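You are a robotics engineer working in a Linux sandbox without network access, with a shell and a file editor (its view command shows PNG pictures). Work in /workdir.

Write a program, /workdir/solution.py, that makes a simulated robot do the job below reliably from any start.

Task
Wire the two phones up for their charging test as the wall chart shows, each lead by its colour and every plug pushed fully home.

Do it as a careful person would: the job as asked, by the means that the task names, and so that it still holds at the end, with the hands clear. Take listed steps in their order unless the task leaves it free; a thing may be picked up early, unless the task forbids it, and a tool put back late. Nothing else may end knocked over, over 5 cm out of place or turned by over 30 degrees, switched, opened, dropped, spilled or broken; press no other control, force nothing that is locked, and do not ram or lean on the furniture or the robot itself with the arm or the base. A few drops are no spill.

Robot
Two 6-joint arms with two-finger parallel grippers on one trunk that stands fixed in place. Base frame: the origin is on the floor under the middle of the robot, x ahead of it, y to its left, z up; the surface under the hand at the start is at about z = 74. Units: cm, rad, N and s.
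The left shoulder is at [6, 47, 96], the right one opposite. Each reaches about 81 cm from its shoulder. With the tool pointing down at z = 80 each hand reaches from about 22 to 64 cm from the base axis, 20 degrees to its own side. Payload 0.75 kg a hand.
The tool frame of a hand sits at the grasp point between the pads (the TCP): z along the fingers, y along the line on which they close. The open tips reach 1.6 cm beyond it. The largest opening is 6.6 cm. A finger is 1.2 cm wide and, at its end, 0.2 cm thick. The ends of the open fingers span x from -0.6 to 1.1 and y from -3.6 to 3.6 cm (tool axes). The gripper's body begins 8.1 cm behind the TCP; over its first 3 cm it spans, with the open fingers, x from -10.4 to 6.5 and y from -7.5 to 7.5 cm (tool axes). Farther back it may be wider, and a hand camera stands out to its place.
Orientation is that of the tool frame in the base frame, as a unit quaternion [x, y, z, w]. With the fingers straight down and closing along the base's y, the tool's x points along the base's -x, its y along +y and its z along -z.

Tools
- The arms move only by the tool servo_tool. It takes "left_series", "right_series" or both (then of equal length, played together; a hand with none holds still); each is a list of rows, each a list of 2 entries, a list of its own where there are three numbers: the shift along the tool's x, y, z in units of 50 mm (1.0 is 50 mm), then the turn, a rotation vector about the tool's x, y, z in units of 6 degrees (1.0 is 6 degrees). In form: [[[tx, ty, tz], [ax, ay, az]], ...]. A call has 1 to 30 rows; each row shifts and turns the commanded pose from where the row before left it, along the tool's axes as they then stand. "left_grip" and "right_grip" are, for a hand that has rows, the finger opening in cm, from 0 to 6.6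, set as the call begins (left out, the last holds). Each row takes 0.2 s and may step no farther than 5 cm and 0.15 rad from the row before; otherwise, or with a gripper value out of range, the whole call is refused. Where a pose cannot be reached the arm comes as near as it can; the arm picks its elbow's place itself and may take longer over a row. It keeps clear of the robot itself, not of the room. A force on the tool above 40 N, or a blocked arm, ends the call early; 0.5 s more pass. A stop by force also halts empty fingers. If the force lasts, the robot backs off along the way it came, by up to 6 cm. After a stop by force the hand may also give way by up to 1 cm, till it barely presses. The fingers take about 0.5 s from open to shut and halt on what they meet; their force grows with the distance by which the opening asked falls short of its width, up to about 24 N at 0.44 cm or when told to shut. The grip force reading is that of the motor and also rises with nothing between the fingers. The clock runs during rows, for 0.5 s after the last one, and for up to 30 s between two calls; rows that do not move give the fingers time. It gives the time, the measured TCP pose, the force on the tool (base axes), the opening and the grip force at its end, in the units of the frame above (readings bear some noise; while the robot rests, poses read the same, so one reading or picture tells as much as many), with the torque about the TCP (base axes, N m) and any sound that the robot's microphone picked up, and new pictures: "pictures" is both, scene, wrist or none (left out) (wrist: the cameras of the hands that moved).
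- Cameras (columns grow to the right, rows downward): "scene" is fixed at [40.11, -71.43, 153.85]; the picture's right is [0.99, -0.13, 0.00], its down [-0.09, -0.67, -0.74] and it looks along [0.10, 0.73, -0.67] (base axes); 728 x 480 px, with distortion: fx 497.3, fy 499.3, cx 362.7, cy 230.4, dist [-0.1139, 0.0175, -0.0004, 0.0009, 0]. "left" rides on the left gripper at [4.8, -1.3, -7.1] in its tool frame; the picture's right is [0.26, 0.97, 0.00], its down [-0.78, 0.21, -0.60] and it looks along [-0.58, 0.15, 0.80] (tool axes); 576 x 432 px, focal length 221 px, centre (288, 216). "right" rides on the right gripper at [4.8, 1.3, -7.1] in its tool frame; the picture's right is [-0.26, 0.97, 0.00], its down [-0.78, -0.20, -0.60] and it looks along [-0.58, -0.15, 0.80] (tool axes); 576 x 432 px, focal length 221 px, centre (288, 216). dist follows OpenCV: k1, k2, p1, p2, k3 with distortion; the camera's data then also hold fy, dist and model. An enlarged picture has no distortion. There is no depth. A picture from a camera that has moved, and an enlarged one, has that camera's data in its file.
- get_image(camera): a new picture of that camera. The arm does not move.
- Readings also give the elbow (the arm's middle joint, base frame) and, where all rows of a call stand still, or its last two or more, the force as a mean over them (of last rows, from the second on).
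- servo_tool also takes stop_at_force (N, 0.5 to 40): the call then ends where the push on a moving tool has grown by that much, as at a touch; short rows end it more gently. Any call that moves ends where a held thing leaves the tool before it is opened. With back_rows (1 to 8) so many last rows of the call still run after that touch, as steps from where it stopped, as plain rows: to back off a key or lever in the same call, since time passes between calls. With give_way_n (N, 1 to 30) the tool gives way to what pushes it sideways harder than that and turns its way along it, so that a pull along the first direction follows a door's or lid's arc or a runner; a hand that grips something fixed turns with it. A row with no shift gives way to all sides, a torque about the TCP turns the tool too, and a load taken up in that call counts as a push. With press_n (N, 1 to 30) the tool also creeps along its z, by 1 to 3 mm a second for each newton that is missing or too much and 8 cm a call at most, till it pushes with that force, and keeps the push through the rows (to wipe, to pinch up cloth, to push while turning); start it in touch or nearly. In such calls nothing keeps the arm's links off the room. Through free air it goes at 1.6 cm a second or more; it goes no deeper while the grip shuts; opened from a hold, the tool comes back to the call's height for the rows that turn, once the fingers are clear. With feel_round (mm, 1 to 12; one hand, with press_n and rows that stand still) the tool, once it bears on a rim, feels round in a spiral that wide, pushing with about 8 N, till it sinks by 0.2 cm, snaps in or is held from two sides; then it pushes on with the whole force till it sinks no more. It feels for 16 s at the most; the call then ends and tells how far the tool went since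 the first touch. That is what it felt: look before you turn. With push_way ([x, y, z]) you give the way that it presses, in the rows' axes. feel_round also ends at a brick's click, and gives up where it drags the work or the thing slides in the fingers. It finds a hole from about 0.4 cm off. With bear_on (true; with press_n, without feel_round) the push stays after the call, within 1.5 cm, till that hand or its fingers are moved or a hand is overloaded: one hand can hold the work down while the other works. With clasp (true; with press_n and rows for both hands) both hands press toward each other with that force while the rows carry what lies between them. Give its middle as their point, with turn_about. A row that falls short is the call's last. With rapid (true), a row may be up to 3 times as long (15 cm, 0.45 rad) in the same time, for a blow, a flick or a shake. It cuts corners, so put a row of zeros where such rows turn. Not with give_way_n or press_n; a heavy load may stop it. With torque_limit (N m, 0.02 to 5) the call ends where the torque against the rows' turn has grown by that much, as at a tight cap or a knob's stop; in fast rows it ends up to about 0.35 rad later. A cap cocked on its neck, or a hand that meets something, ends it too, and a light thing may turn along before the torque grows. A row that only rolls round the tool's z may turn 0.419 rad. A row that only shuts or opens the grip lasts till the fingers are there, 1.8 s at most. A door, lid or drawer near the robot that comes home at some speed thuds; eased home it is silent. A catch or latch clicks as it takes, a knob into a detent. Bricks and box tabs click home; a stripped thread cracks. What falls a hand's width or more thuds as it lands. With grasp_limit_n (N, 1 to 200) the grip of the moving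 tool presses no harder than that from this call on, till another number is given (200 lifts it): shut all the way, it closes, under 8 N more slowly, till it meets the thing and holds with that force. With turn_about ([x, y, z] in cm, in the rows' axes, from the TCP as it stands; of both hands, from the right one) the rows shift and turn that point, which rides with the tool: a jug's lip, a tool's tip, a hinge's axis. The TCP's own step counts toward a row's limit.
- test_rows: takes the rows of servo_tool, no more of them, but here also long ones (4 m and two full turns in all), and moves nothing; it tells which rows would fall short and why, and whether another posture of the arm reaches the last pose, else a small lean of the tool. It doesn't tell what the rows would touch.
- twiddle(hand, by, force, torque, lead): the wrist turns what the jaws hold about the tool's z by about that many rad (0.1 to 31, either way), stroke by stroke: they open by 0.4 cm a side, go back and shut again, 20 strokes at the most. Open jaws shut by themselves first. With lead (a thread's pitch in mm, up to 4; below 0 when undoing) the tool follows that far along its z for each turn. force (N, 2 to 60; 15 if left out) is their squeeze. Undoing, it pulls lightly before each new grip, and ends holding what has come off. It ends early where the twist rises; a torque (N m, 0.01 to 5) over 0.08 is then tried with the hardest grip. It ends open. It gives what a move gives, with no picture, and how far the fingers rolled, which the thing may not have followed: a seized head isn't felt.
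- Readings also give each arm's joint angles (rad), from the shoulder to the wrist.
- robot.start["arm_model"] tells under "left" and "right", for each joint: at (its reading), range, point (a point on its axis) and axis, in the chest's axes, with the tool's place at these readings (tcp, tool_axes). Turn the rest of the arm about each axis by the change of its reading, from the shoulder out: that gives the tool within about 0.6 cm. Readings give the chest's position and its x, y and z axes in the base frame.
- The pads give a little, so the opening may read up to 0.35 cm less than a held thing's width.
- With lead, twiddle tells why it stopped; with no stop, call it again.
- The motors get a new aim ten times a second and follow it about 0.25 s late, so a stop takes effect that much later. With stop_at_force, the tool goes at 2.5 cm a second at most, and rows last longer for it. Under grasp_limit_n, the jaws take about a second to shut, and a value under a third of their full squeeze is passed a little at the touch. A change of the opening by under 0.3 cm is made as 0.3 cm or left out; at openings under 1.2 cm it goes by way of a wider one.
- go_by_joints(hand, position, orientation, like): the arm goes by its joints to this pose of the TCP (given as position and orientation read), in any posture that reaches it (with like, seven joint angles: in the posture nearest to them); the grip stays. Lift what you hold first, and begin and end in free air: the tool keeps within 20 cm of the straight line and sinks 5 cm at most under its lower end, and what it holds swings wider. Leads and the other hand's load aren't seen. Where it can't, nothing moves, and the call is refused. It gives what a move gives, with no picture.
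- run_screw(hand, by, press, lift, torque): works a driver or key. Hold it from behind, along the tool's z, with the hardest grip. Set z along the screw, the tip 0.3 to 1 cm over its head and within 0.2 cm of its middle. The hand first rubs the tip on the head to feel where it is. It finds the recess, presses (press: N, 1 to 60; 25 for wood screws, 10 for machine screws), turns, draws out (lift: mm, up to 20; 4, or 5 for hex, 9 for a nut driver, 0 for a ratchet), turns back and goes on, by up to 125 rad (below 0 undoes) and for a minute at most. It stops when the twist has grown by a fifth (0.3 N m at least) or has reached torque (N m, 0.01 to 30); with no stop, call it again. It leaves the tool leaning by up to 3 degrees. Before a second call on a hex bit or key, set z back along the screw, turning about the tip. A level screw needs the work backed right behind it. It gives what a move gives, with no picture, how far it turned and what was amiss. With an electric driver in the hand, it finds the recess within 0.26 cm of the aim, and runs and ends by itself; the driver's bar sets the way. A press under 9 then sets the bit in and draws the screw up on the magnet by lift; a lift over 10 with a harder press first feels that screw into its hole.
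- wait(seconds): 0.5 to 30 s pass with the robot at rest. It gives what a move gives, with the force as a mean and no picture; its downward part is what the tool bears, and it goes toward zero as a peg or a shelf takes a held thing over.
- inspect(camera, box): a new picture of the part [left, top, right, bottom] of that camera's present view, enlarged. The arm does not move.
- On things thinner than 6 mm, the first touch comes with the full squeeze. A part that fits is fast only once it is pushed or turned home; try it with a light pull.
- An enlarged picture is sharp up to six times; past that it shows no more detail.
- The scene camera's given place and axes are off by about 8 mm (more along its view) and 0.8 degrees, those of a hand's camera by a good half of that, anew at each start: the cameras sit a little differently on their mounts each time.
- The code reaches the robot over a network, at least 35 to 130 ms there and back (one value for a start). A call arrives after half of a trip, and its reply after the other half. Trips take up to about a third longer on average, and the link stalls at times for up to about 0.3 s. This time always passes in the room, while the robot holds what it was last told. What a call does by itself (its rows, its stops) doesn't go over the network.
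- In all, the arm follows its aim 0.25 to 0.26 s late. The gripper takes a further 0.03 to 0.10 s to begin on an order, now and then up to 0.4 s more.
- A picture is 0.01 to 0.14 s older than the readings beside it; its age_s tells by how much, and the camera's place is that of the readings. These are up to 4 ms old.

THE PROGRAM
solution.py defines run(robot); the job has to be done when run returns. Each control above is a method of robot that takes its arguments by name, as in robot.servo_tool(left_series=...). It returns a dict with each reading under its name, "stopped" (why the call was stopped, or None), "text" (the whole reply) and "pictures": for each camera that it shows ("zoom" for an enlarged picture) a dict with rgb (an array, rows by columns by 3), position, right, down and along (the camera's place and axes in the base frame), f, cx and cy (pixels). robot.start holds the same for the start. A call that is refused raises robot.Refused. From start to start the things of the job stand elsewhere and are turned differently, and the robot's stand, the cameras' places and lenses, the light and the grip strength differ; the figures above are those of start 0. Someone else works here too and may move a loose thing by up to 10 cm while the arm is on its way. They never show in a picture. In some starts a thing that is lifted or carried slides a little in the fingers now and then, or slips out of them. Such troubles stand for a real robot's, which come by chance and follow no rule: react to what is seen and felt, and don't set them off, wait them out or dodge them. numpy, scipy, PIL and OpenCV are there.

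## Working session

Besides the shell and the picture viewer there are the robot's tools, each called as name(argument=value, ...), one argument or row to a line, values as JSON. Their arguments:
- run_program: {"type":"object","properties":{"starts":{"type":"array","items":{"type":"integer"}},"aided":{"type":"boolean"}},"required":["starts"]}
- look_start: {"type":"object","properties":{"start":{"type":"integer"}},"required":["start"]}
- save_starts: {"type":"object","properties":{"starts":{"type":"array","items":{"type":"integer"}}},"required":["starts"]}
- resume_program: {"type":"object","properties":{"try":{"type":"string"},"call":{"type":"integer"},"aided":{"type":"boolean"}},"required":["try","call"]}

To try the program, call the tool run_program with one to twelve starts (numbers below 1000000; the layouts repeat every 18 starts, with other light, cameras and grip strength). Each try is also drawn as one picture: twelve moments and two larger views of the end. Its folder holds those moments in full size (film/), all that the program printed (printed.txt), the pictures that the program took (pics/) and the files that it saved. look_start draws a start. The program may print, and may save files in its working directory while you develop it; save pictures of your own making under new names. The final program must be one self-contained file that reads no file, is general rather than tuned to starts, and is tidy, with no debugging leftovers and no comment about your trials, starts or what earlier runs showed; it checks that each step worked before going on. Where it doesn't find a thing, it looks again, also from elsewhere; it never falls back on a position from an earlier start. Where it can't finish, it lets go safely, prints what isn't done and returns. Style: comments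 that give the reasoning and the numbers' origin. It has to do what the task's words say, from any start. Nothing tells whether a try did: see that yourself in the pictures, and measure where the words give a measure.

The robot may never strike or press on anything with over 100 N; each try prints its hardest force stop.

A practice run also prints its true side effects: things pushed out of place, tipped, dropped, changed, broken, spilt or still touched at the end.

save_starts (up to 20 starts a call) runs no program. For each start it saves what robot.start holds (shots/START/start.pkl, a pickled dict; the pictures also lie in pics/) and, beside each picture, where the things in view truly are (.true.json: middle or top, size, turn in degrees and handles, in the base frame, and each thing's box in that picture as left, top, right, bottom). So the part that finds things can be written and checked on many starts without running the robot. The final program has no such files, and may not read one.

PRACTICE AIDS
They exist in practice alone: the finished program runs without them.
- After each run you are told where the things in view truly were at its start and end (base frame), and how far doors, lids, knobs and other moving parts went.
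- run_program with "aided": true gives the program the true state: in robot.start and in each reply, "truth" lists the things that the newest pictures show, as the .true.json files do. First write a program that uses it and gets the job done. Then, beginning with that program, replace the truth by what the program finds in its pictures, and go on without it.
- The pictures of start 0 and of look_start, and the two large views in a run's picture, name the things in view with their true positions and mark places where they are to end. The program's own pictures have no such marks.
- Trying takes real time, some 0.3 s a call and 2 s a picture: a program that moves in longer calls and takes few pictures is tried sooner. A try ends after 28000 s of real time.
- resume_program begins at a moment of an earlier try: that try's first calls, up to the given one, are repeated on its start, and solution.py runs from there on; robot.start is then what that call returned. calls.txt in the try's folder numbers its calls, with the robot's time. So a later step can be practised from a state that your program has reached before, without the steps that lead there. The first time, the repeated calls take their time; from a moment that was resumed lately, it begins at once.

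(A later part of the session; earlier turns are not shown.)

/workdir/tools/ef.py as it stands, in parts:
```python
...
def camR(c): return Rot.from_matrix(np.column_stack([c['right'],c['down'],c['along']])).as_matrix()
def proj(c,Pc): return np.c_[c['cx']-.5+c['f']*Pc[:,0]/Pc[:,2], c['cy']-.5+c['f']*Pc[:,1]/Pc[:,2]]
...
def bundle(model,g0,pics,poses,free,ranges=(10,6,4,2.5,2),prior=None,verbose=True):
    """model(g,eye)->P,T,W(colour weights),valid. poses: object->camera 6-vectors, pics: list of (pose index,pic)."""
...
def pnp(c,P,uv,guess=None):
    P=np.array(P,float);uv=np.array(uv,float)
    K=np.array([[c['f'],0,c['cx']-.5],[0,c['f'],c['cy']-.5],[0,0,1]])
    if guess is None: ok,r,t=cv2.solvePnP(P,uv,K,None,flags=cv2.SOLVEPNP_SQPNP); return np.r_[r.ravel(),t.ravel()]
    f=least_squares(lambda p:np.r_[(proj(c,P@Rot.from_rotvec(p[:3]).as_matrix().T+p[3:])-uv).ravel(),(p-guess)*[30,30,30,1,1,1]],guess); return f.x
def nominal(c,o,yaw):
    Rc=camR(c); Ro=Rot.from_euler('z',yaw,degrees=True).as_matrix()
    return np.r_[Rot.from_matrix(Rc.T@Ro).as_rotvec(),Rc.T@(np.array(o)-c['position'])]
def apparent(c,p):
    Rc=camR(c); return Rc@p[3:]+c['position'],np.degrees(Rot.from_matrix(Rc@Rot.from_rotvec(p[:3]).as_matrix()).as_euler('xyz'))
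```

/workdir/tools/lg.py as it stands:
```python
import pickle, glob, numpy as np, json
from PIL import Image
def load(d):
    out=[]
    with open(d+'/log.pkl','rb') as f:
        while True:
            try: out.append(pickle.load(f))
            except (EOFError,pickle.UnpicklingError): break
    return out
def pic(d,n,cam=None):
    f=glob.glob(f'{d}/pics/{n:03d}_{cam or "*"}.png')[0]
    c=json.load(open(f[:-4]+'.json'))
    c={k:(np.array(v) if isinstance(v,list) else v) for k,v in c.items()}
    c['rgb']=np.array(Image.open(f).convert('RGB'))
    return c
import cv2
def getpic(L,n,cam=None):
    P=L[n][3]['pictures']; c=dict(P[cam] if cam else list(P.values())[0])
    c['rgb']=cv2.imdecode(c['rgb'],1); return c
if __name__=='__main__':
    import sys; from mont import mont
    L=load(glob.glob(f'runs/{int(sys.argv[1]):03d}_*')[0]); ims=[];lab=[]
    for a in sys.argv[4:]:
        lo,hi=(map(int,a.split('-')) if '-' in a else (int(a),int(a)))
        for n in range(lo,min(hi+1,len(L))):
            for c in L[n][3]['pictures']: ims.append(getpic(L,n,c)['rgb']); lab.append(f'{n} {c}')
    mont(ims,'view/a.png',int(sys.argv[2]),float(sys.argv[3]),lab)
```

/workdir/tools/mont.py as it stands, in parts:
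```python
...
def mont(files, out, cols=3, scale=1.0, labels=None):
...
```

View /workdir/view/a.png

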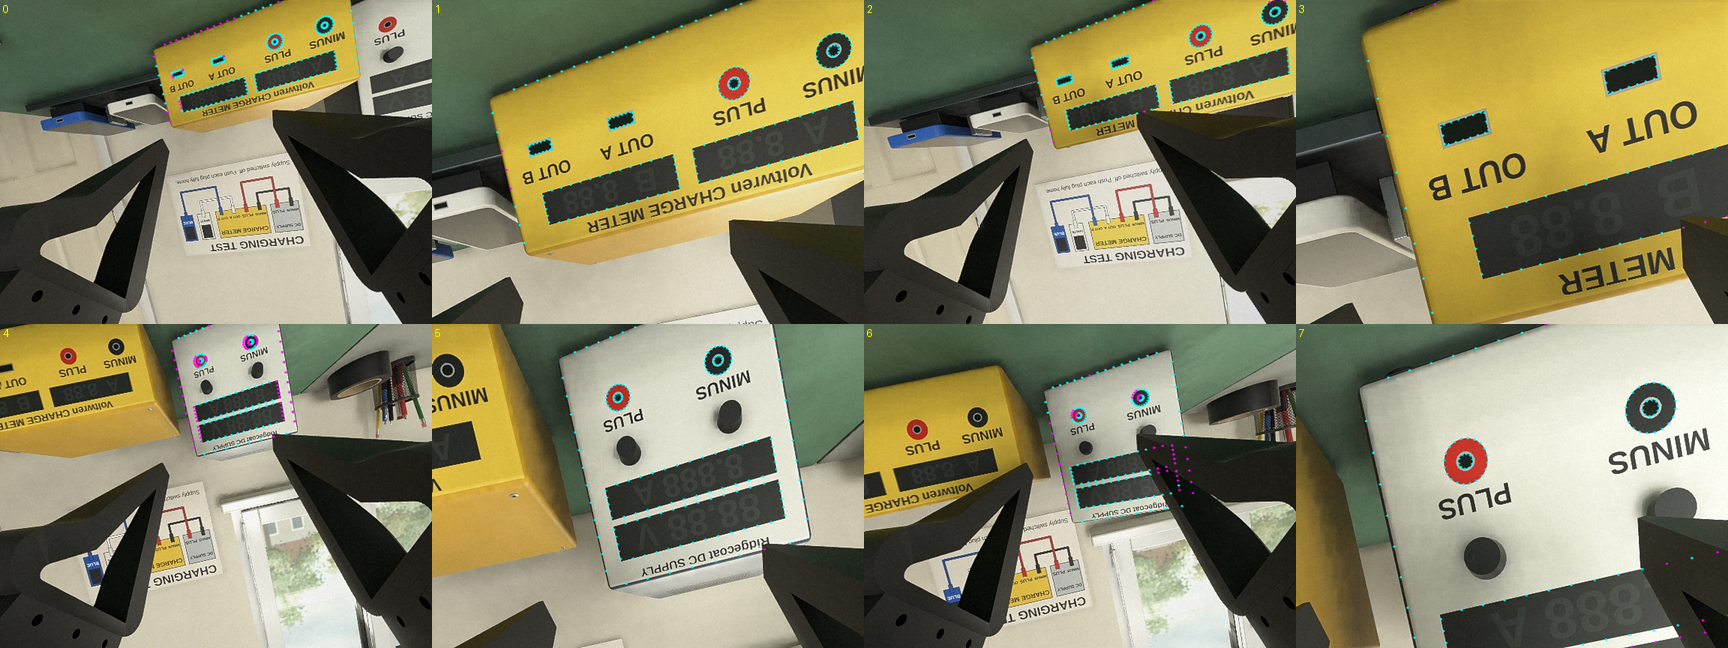

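```bash
cd /workdir; python3 - <<'E'
import sys; sys.path.insert(0,'tools')
from lg import *; from mont import mont
L=load('runs/004_start2'); ims=[]
for n in (33,35,37,39):
    im=getpic(L,n)['rgb']; im=(255*(im/255.)**.55).astype('u1'); im=cv2.resize(im[110:432],None,fx=1.5,fy=1.5,interpolation=cv2.INTER_CUBIC)
    for u in range(0,576,50): cv2.line(im,(int(u*1.5),0),(int(u*1.5),8),(255,0,0)); cv2.putText(im,str(u),(int(u*1.5),20),0,.4,(255,0,0))
    for v in range(150,432,50): cv2.line(im,(0,int((v-110)*1.5)),(8,int((v-110)*1.5)),(255,0,0)); cv2.putText(im,str(v),(10,int((v-110)*1.5)+4),0,.4,(255,0,0))
    ims.append(im); print(L[n][3]['right_grip_width'])
mont(ims,'view/a.png',2,1)
E
```

```text
6.6
3.01
1.49
0.0
```

View /workdir/view/a.png

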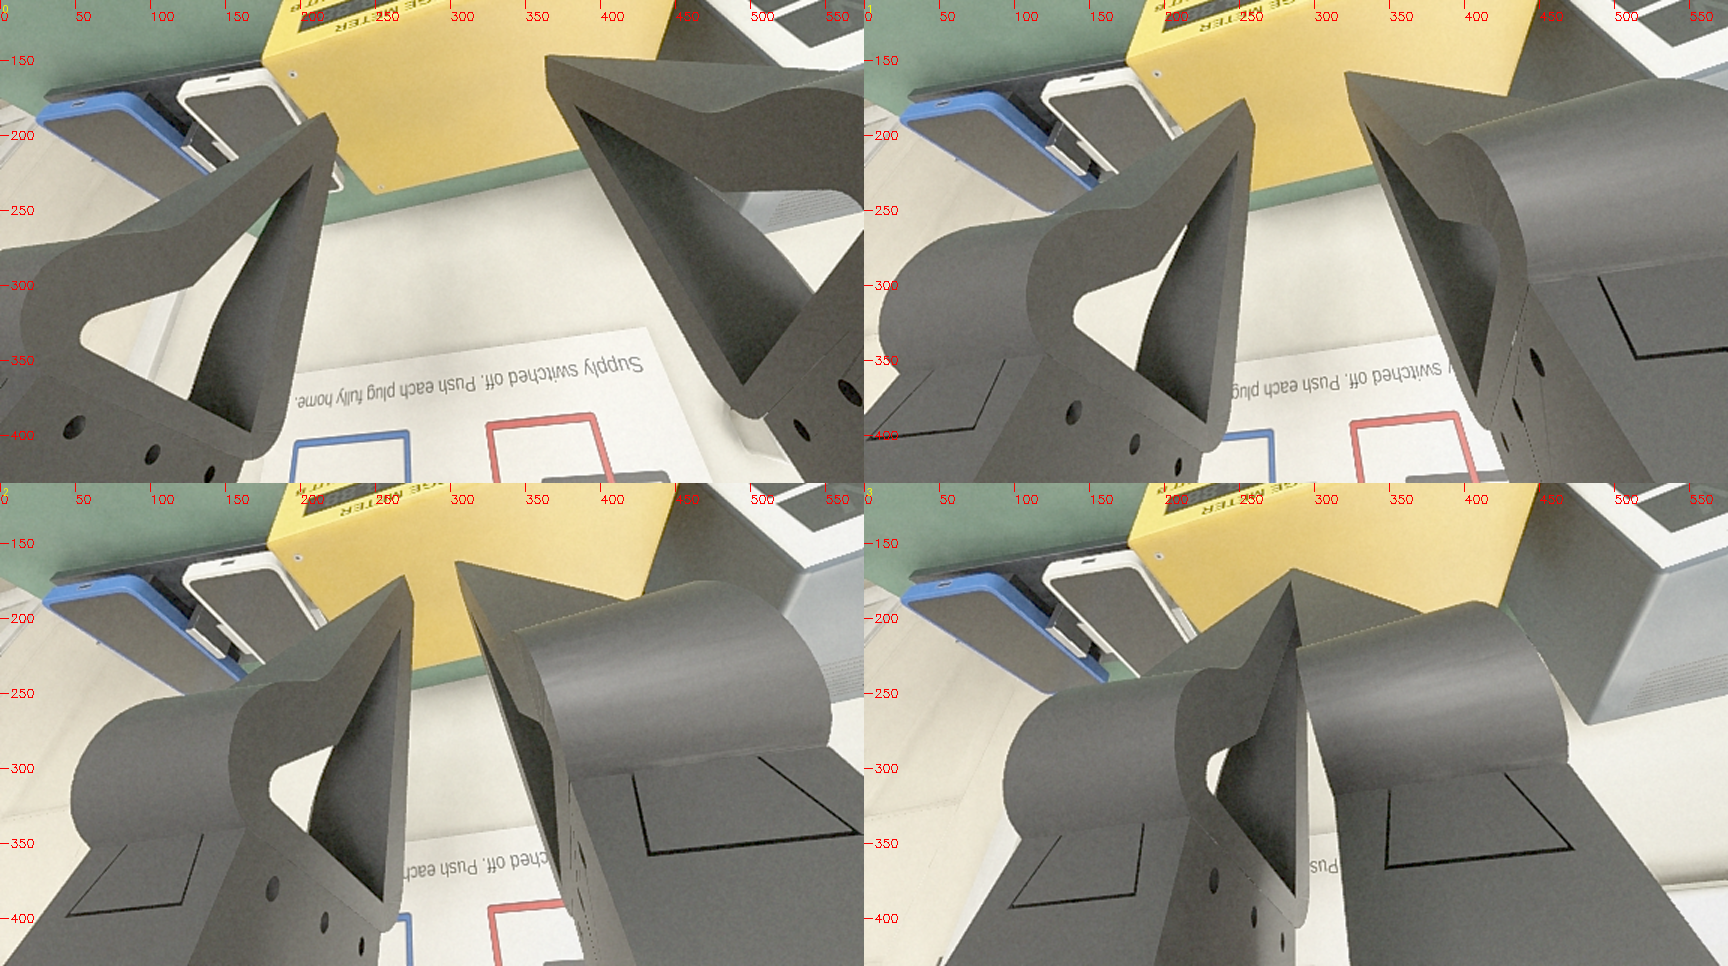

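```bash
cd /workdir; cat > /tmp/fin.py <<'E'
import sys,pickle; sys.path.insert(0,'tools')
from lg import *; from ef import *; from mont import mont
L=load('runs/004_start2')
def toolcam(r,h,c):
    Rt=Rot.from_quat(r[h+'_orientation']).as_matrix(); return Rt.T@camR(c),Rt.T@(c['position']-r[h+'_position'])
NOM={}
for h in('left','right'):
    a=[toolcam(s,h,s['pictures'][h]) for s in [pickle.load(open(f'shots/{k}/start.pkl','rb')) for k in range(18)]]
    R=Rot.from_matrix([x[0] for x in a]).mean().as_matrix(); p=np.mean([x[1] for x in a],0); print(h,p,np.std([x[1] for x in a],0),'\n',np.round(R.T,4).tolist()); NOM[h]=(R,p)
def pose0(h): R,p=NOM[h]; return np.r_[Rot.from_matrix(R.T).as_rotvec(),-R.T@p]
cl={'A':[(6.6,-1,216.7,186),(6.6,1,364,148),(3.01,-1,253.3,176),(3.01,1,320.7,158),(1.49,-1,269.3,171.3),(1.49,1,304,162.7),(0,1,286.7,166.7)],
'B':[(6.6,-1,225.3,202.7),(6.6,1,365.3,170),(3.01,-1,260.7,192.7),(3.01,1,324,177),(1.49,-1,275.3,188.7)],
'C':[(6.6,-1,186,396.7),(6.6,1,486.7,380),(3.01,-1,243.3,395),(3.01,1,408,383),(1.49,-1,268,395),(1.49,1,378,390)],
'N':[(6.6,-1,110,262),(6.6,1,476.7,184.7),(3.01,-1,176.7,248.7),(3.01,1,375,207),(1.49,-1,210,241)],
'K':[(3.01,1,392,199),(1.49,1,343,209),(0,1,289,221),(0,-1,228,235),(1.49,-1,183,244),(3.01,-1,143,252)],
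'Q':[(3.01,1,535,162),(1.49,1,468,175),(0,1,407,188),(0,-1,140,252),(1.49,-1,100,255),(3.01,-1,58,262)],
'O':[(3.01,1,440,177),(1.49,1,417,187),(0,1,373,196),(0,-1,187,241),(1.49,-1,152,246),(3.01,-1,122,252)]}
c=getpic(L,33)
def res(x):
    p=x[:6];o=[(p-pose0('right'))*[200,200,200,2,2,2]]
    for i,(k,v) in enumerate(cl.items()):
        X=x[6+3*i:][:3]; v=np.array(v); P=np.c_[0*v[:,0]+X[0],v[:,1]*(v[:,0]/2+X[1]),0*v[:,0]+X[2]]
        o.append((proj(c,P@Rot.from_rotvec(p[:3]).as_matrix().T+p[3:])-v[:,2:]).ravel()*(1 if k in'ABC' else .2))
    return np.concatenate(o)
f=least_squares(res,np.r_[pose0('right'),np.tile([0,0,0],7)]); print(f.fun.round(1)); p=f.x[:6]; print('eye',-Rot.from_rotvec(p[:3]).as_matrix().T@p[3:],NOM['right'][1]); print(dict(zip(cl,f.x[6:].reshape(-1,3))))
pickle.dump((NOM,p),open('/tmp/nom.pkl','wb'))
E
python3 /tmp/fin.py
```

```text
left [ 4.793 -1.275 -7.048] [0.049 0.041 0.017] 
 [[0.2565, 0.9665, 0.0004], [-0.7752, 0.206, -0.5971], [-0.5772, 0.1529, 0.8021]]
right [ 4.809  1.285 -7.119] [0.078 0.095 0.014] 
 [[-0.256, 0.9667, -0.0006], [-0.7752, -0.2057, -0.5972], [-0.5775, -0.1524, 0.8021]]
[-1.1  1.5 -0.6  0.5 -0.1 -0.1 -0.1 -1.2  1.7 -0.5  0.7 -0.6  0.9  0.5  1.3 -0.  -0.3  0.3 -0.1  0.6 -0.2 -1.1  1.3 -1.8  0.5  0.3  0.4  1.2  1.8  0.6  0.9  4.8 -1.7 -2.3 -1.5  2.1 -0.1
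  0.9 -1.4  0.1 -0.5 -3.7  0.1 -0.1  0.8  0.1  0.6 -0.3 -0.1 -0.   0.3 -0.1 -0.3  0.2 -0.8  0.4  0.6 -0.1 -1.2  0.  -0.1 -0.1  0.4 -0.1 -1.3  0.3 -0.3  0.3  0.7  0.1 -2.1 -0.6 -0.9  0.2
  0.9  0.2  2.7  0.5 -1.3  0.3 -0.6  0.3 -0.7 -0.7  0.6 -0.5  1.  -0.5]
eye [ 4.803  1.117 -7.109] [ 4.809  1.285 -7.119]
{'A': array([ 0.963, -0.012,  1.681]), 'B': array([ 0.088, -0.05 ,  1.583]), 'C': array([-2.667,  0.795, -5.124]), 'N': array([ 2.122,  0.545, -3.7  ]), 'K': array([ 2.7  ,  0.601, -4.349]), 'Q': array([ 2.781,  2.407, -4.287]), 'O': array([ 2.157,  2.056, -3.419])}
```

```bash
cd /workdir; cat > /tmp/fin2.py <<'E'
import sys,pickle; sys.path.insert(0,'tools')
from lg import *; from ef import *; from mont import mont
NOM,p4=pickle.load(open('/tmp/nom.pkl','rb'))
for h in NOM: NOM[h]=(NOM[h][0],np.array([4.8,1.28*(1 if h=='right' else -1),-7.1]))
def pose0(h): R,p=NOM[h]; return np.r_[Rot.from_matrix(R.T).as_rotvec(),-R.T@p]
g0=dict(ax=.96,ay=0.,az=1.65,bx=.09,by=-.03,bz=1.6,cx=-2.67,cy=.8,ox=2.16,oy=2.05,t=.12)
Ws=[];Hs=[]
def model(g,eye,gold,k):
    w=Ws[k];P=[];T=[]
    for s in(-1,1):
        f=lambda x,y,z:(x,s*(w/2+y),z)
        ch=[(f(g['ox'],g['oy'],-3.42),f(g['ax'],g['ay']+g['t'],g['az']),14,.05),(f(g['ax'],g['ay'],g['az']),f(g['bx'],g['by'],g['bz']),6,.2),(f(g['bx'],g['by'],g['bz']),f(g['cx'],g['cy'],-5.12),20,.05)]
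        for a,b,n,m in ch:
            p,t=seg(a,b,n,m); P.append(p);T.append(t*-s)
    P=np.vstack(P); return P,np.vstack(T),np.tile([-1.,-1,-1],(len(P),1))*SG,np.ones(len(P),bool)
SG=1
pics=[];poses=[]
L=load('runs/004_start2')
def coarse(c,h,w):
    # translation search on edge strength
    img=c['rgb'].astype('f4').mean(2); R,p=NOM[h]; Ws.append(w); P,T,_,_=model(g0,None,None,len(Ws)-1); best=[]
    gr=np.arange(-1.2,1.21,.1)
    sm=np.log(cv2.GaussianBlur(img,(0,0),1.5)+10)
    for dz in np.arange(-1,1.1,.25):
      for dx in gr:
        E=p+np.c_[0*gr+dx,gr,0*gr+dz]
        Pc=((P[None]-E[:,None])@R).reshape(-1,3); uv=proj(c,Pc); d=proj(c,Pc+.01*np.tile(T@R,(len(gr),1)))-uv; d/=np.linalg.norm(d,axis=1)[:,None]; n=np.c_[d[:,1],-d[:,0]]
        v=lambda q:cv2.remap(sm,q.astype('f4')[None],None,1,borderMode=1)[0]
        sc=np.clip(v(uv+3*n)-v(uv-3*n),-.7,.7).reshape(len(gr),-1).mean(1); i=sc.argmax(); best.append((sc[i],*E[i]))
    b=max(best); return np.r_[Rot.from_matrix(R.T).as_rotvec(),-R.T@np.array(b[1:])],b[0]
for k in range(18):
    s=pickle.load(open(f'shots/{k}/start.pkl','rb'))
    for h in('left','right'):
        c=s['pictures'][h]; p,sc=coarse(c,h,6.6); Hs.append(h); pics.append((len(poses),c)); poses.append(p)
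def eye(p): return -Rot.from_rotvec(p[:3]).as_matrix().T@p[3:]
for n,w in((33,6.6),(35,3.01),(37,1.49)):
    Ws.append(w);Hs.append('right'); pics+=[(len(poses),getpic(L,n)),(len(poses),getpic(L,n+1))]; poses.append(p4)
def prior(g,ps):
    o=[np.r_[(p[:3]-pose0(h)[:3])/.006,(eye(p)-NOM[h][1])/.35]*.3 for p,h in zip(ps,Hs)]
    o+=[(ps[-1]-ps[-2])*300,(ps[-2]-ps[-3])*300]
    return np.concatenate(o)
g,poses,ims=bundle(model,g0,pics,poses,[],ranges=(6,),prior=prior)
g,poses,ims=bundle(model,g0,pics,poses,list(g0),ranges=(4,2.5),prior=prior)
print({k:round(float(v),3) for k,v in g.items()})
E=np.array([eye(p)-NOM[h][1] for p,h in zip(poses,Hs)]); print(E.round(2).T); print(E[:36].mean(0),E[:36].std(0))
print(np.degrees(np.std([p[:3]-pose0(h)[:3] for p,h in zip(poses,Hs)],0)))
mont([ims[i] for i in(0,4,15,22,36,37,39,41)],'view/a.png',4,.75)
E
time python3 /tmp/fin2.py
```

```text
rng 6 n 3476 med 0.262
rng 4 n 3492 med 0.075
rng 2.5 n 3471 med 0.074
{'ax': 0.79, 'ay': -0.001, 'az': 1.687, 'bx': -0.175, 'by': -0.01, 'bz': 1.673, 'cx': -2.647, 'cy': 0.687, 'ox': 1.83, 'oy': 2.431, 't': 0.229}
[[-0.2   0.2  -0.21  0.3  -0.11 -0.1  -0.06 -0.23 -0.35  0.12 -0.2  -0.29  0.36 -0.17  0.1   0.11  0.01  0.13  0.15 -0.03 -0.57  0.11 -0.33  0.64  0.19  0.6   0.24  0.15 -0.11 -0.43  0.28
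   0.   -0.72  0.27  0.36  0.32 -0.1  -0.11 -0.11]
 [ 0.13 -0.33  0.18 -0.22 -0.02 -0.14 -0.43 -0.75 -0.47 -0.14 -0.19  0.05 -0.18 -0.27 -0.21  0.24 -0.55 -0.17 -0.04  0.18  0.24 -0.52  0.05  0.78  0.57  0.04 -0.03  0.3  -0.03 -0.15 -0.5
   0.31  0.    0.39  0.22  0.08 -0.14 -0.14 -0.14]
 [ 0.31  0.25 -0.15  0.14  0.99 -0.25 -0.32  0.03  0.18 -0.13  0.18  0.88 -0.21  0.27 -0.07 -0.59 -0.11  0.08  0.62 -0.06  0.42  1.12  1.28 -0.02 -0.67 -0.4   0.47  0.24 -0.3  -0.07 -0.29
  -0.15  0.24  0.02 -0.05 -0.06 -0.27 -0.27 -0.27]]
[ 0.015 -0.044  0.107] [0.299 0.32  0.437]
[0.324 0.29  0.25 ]
real	1m37.472s
user	1m47.562s
sys	0m0.375s
```

View /workdir/view/a.png

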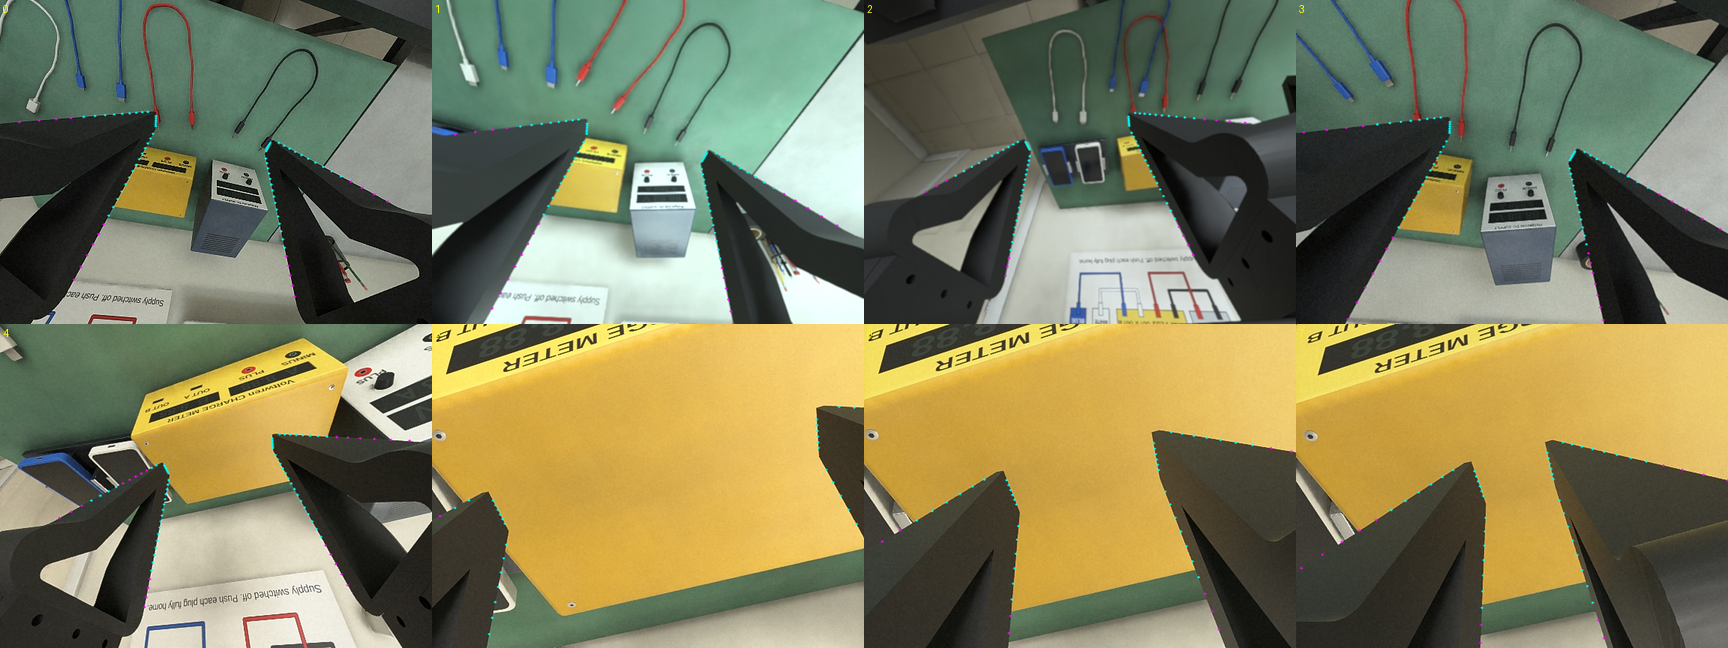

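```bash
cd /workdir; cat > tools/plugm.py <<'E'
from ef import *
def ring(x,w,h,r,n=4):
    out=[]
    for k,(sy,sz) in enumerate(((1,1),(-1,1),(-1,-1),(1,-1))):
        a=(k+np.linspace(0,1,n))*np.pi/2
        out.append(np.c_[0*a+x,sy*(w/2-r)+r*np.cos(a),sz*(h/2-r)+r*np.sin(a)])
    return np.vstack(out)
def parts(g,rnd):
    b=g['bev']
    body=np.vstack([ring(0,g['w']-2*b,g['h']-2*b,max(g['r']-b,.02)),ring(-b,g['w'],g['h'],g['r']),ring(b-g['L'],g['w'],g['h'],g['r']),ring(-g['L'],g['w']-2*b,g['h']-2*b,max(g['r']-b,.02))])
    tw=g['tw']; th=tw if rnd else g['th']; c=g['c']
    rr=(lambda d:d/2*.999) if rnd else (lambda d:.01)
    tip=np.vstack([ring(0,tw,th,rr(tw)),ring(g['tl']-g['cl'],tw,th,rr(tw)),ring(g['tl'],tw-2*c,th-2*c,rr(tw-2*c))])
    rel=np.vstack([ring(-g['L'],2*g['r1'],2*g['r1'],g['r1']*.999),ring(-g['L']-g['l'],2*g['r2'],2*g['r2'],g['r2']*.999)])
    return [body,tip,rel]
def silhouette(V,eye,step=.12):
    ctr=np.array([-1.5,0,0]); z=ctr-eye; z/=np.linalg.norm(z); x=np.cross([0.1,0.2,1],z); x/=np.linalg.norm(x); y=np.cross(z,x)
    pr=lambda P:np.c_[(P-eye)@x,(P-eye)@y]/((P-eye)@z)[:,None]
    H=[ConvexHull(pr(v)) for v in V]; out=[]
    for k,(v,h) in enumerate(zip(V,H)):
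        for i,j in zip(h.vertices,np.roll(h.vertices,-1)):
            n=int(np.linalg.norm(pr(v[[i]])-pr(v[[j]]))*np.linalg.norm(ctr-eye)/step+.6)
            for s in (np.arange(n)+.5)/max(n,1):
                q=pr((v[i]+s*(v[j]-v[i]))[None])[0]
                hid=[m for m in range(3) if m!=k and (H[m].equations[:,:2]@q+H[m].equations[:,2]).max()<.004]
                if k==0 and hid==[1] and eye[0]<0: hid=[]
                if not hid: out.append((k,i,j,s))
    return out
E
cat > /tmp/plug.py <<'E'
import sys,pickle; sys.path.insert(0,'tools')
from lg import *; from plugm import *; from mont import mont
L=load('runs/004_start2'); allim=[]
def run(g0,rnd,clicks,P0,yaw,W,fixed):
    cache={}
    def model(g,eye,gold,k):
        V=parts(g,rnd); key=(k,tuple(eye))
        if key not in cache: cache[key]=silhouette(parts(gold or g,rnd),eye)
        S=cache[key]; A=np.array([V[p][i] for p,i,j,s in S]);B=np.array([V[p][j] for p,i,j,s in S]); s=np.array([x[3] for x in S])[:,None]
        Wt=np.array([(0,0,0) if x[0]==1 else W for x in S],float)
        return A+s*(B-A),(B-A)/np.linalg.norm(B-A,axis=1)[:,None],Wt,np.ones(len(S),bool)
    pics=[];poses=[]
    for n,uv in clicks.items():
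        c=getpic(L,n); uv=np.array(uv,float); uv=(uv-np.floor(uv[0]/[420,315.3])*[420,315.3])*576/420
        p=pnp(c,[(g0['tl'],0,0),(-g0['L']-g0['l'],0,0),(-g0['L']/2,0,0)],uv,nominal(c,P0,yaw)); pics.append((len(poses),c)); poses.append(p)
    p0=[p.copy() for p in poses]
    pr=lambda g,ps:np.concatenate([(p[:3]-q[:3])*10 for p,q in zip(ps,p0)])
    g,poses,ims=bundle(model,g0,pics,poses,[],ranges=(14,8,5),prior=pr,verbose=False)
    g,poses,ims=bundle(model,g0,pics,poses,[k for k in g0 if k not in fixed],ranges=(8,6,4,3,2,2),prior=pr)
    print({k:round(float(v),3) for k,v in g.items()}); allim.extend(ims)
    for (k,c),p in zip(pics,poses): print(apparent(c,p))
run(dict(w=1.7,h=1.,L=3.3,r=.2,bev=.03,tw=1.2,th=.45,tl=1.2,c=.08,cl=.25,r1=.38,r2=.26,l=1.),False,{4:[(642,224),(613,86),(628,157)],6:[(1520,240),(1456,20),(1490,140)],10:[(738,422),(547,478),(637,449)]},(42.7,-29.6,74.5),-2,(0,0,1),['w'])
run(dict(w=1.3,h=.8,L=3.,r=.2,bev=.03,tw=.83,th=.3,tl=1.,c=.08,cl=.25,r1=.34,r2=.24,l=1.),False,{14:[(1480,532),(1453,410),(1467,475)],16:[(675,861),(614,675),(649,781)],20:[(1563,749),(1396,790),(1482,766)]},(42.3,-37.6,74.4),-2,(0,0,1),['w'])
run(dict(w=1.1,h=1.1,L=3.4,r=.2,bev=.03,tw=.4,th=.4,tl=1.9,c=.12,cl=.3,r1=.38,r2=.28,l=1.),True,{24:[(662,1168),(632,1018),(644,1087)],26:[(1537,1196),(1458,940),(1488,1060)],30:[(722,1368),(551,1412),(623,1393)]},(42.5,-3,74.5),-31,(1,-1,0),['w','th'])
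mont(allim,'view/a.png',3,.9)
E
time python3 /tmp/plug.py
```

```text
rng 8 n 350 med 0.348
rng 6 n 345 med 0.134
rng 4 n 350 med 0.078
rng 3 n 327 med 0.067
rng 2 n 325 med 0.057
rng 2 n 326 med 0.057
{'w': 1.7, 'h': 0.965, 'L': 2.697, 'r': 0.215, 'bev': 0.044, 'tw': 1.209, 'th': 0.458, 'tl': 0.897, 'c': 0.107, 'cl': 0.17, 'r1': 0.364, 'r2': 0.264, 'l': 0.901}
(array([ 42.924, -29.706,  73.903]), array([-1.638, -2.662, -1.204]))
(array([ 42.918, -29.199,  74.281]), array([-1.013, -1.528, -0.689]))
(array([ 43.257, -29.365,  74.187]), array([-0.73 , -2.164, -0.408]))
rng 8 n 295 med 0.336
rng 6 n 288 med 0.14
rng 4 n 296 med 0.112
rng 3 n 285 med 0.096
rng 2 n 296 med 0.087
rng 2 n 288 med 0.086
{'w': 1.3, 'h': 0.816, 'L': 2.4, 'r': 0.181, 'bev': 0.043, 'tw': 0.843, 'th': 0.28, 'tl': 0.65, 'c': 0.068, 'cl': 0.202, 'r1': 0.366, 'r2': 0.265, 'l': 0.899}
(array([ 42.567, -37.776,  73.886]), array([-2.596, -2.515, -0.985]))
(array([ 42.671, -37.267,  74.27 ]), array([-0.652, -1.964, -0.53 ]))
(array([ 42.994, -37.353,  74.155]), array([ 1.19 , -1.858, -0.323]))
rng 8 n 350 med 0.256
rng 6 n 294 med 0.222
rng 4 n 306 med 0.178
rng 3 n 312 med 0.137
rng 2 n 306 med 0.103
rng 2 n 316 med 0.102
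{'w': 1.1, 'h': 1.106, 'L': 2.786, 'r': 0.23, 'bev': 0.039, 'tw': 0.082, 'th': 0.4, 'tl': 1.458, 'c': -0.084, 'cl': -0.107, 'r1': 0.363, 'r2': 0.258, 'l': 0.907}
(array([42.89 , -2.681, 73.689]), array([ -0.702,  -1.89 , -31.265]))
(array([42.824, -2.572, 74.082]), array([  1.497,  -2.587, -29.832]))
(array([43.22 , -2.82 , 73.915]), array([  0.501,  -1.606, -31.151]))
real	0m27.673s
user	0m35.985s
sys	0m0.072s
```

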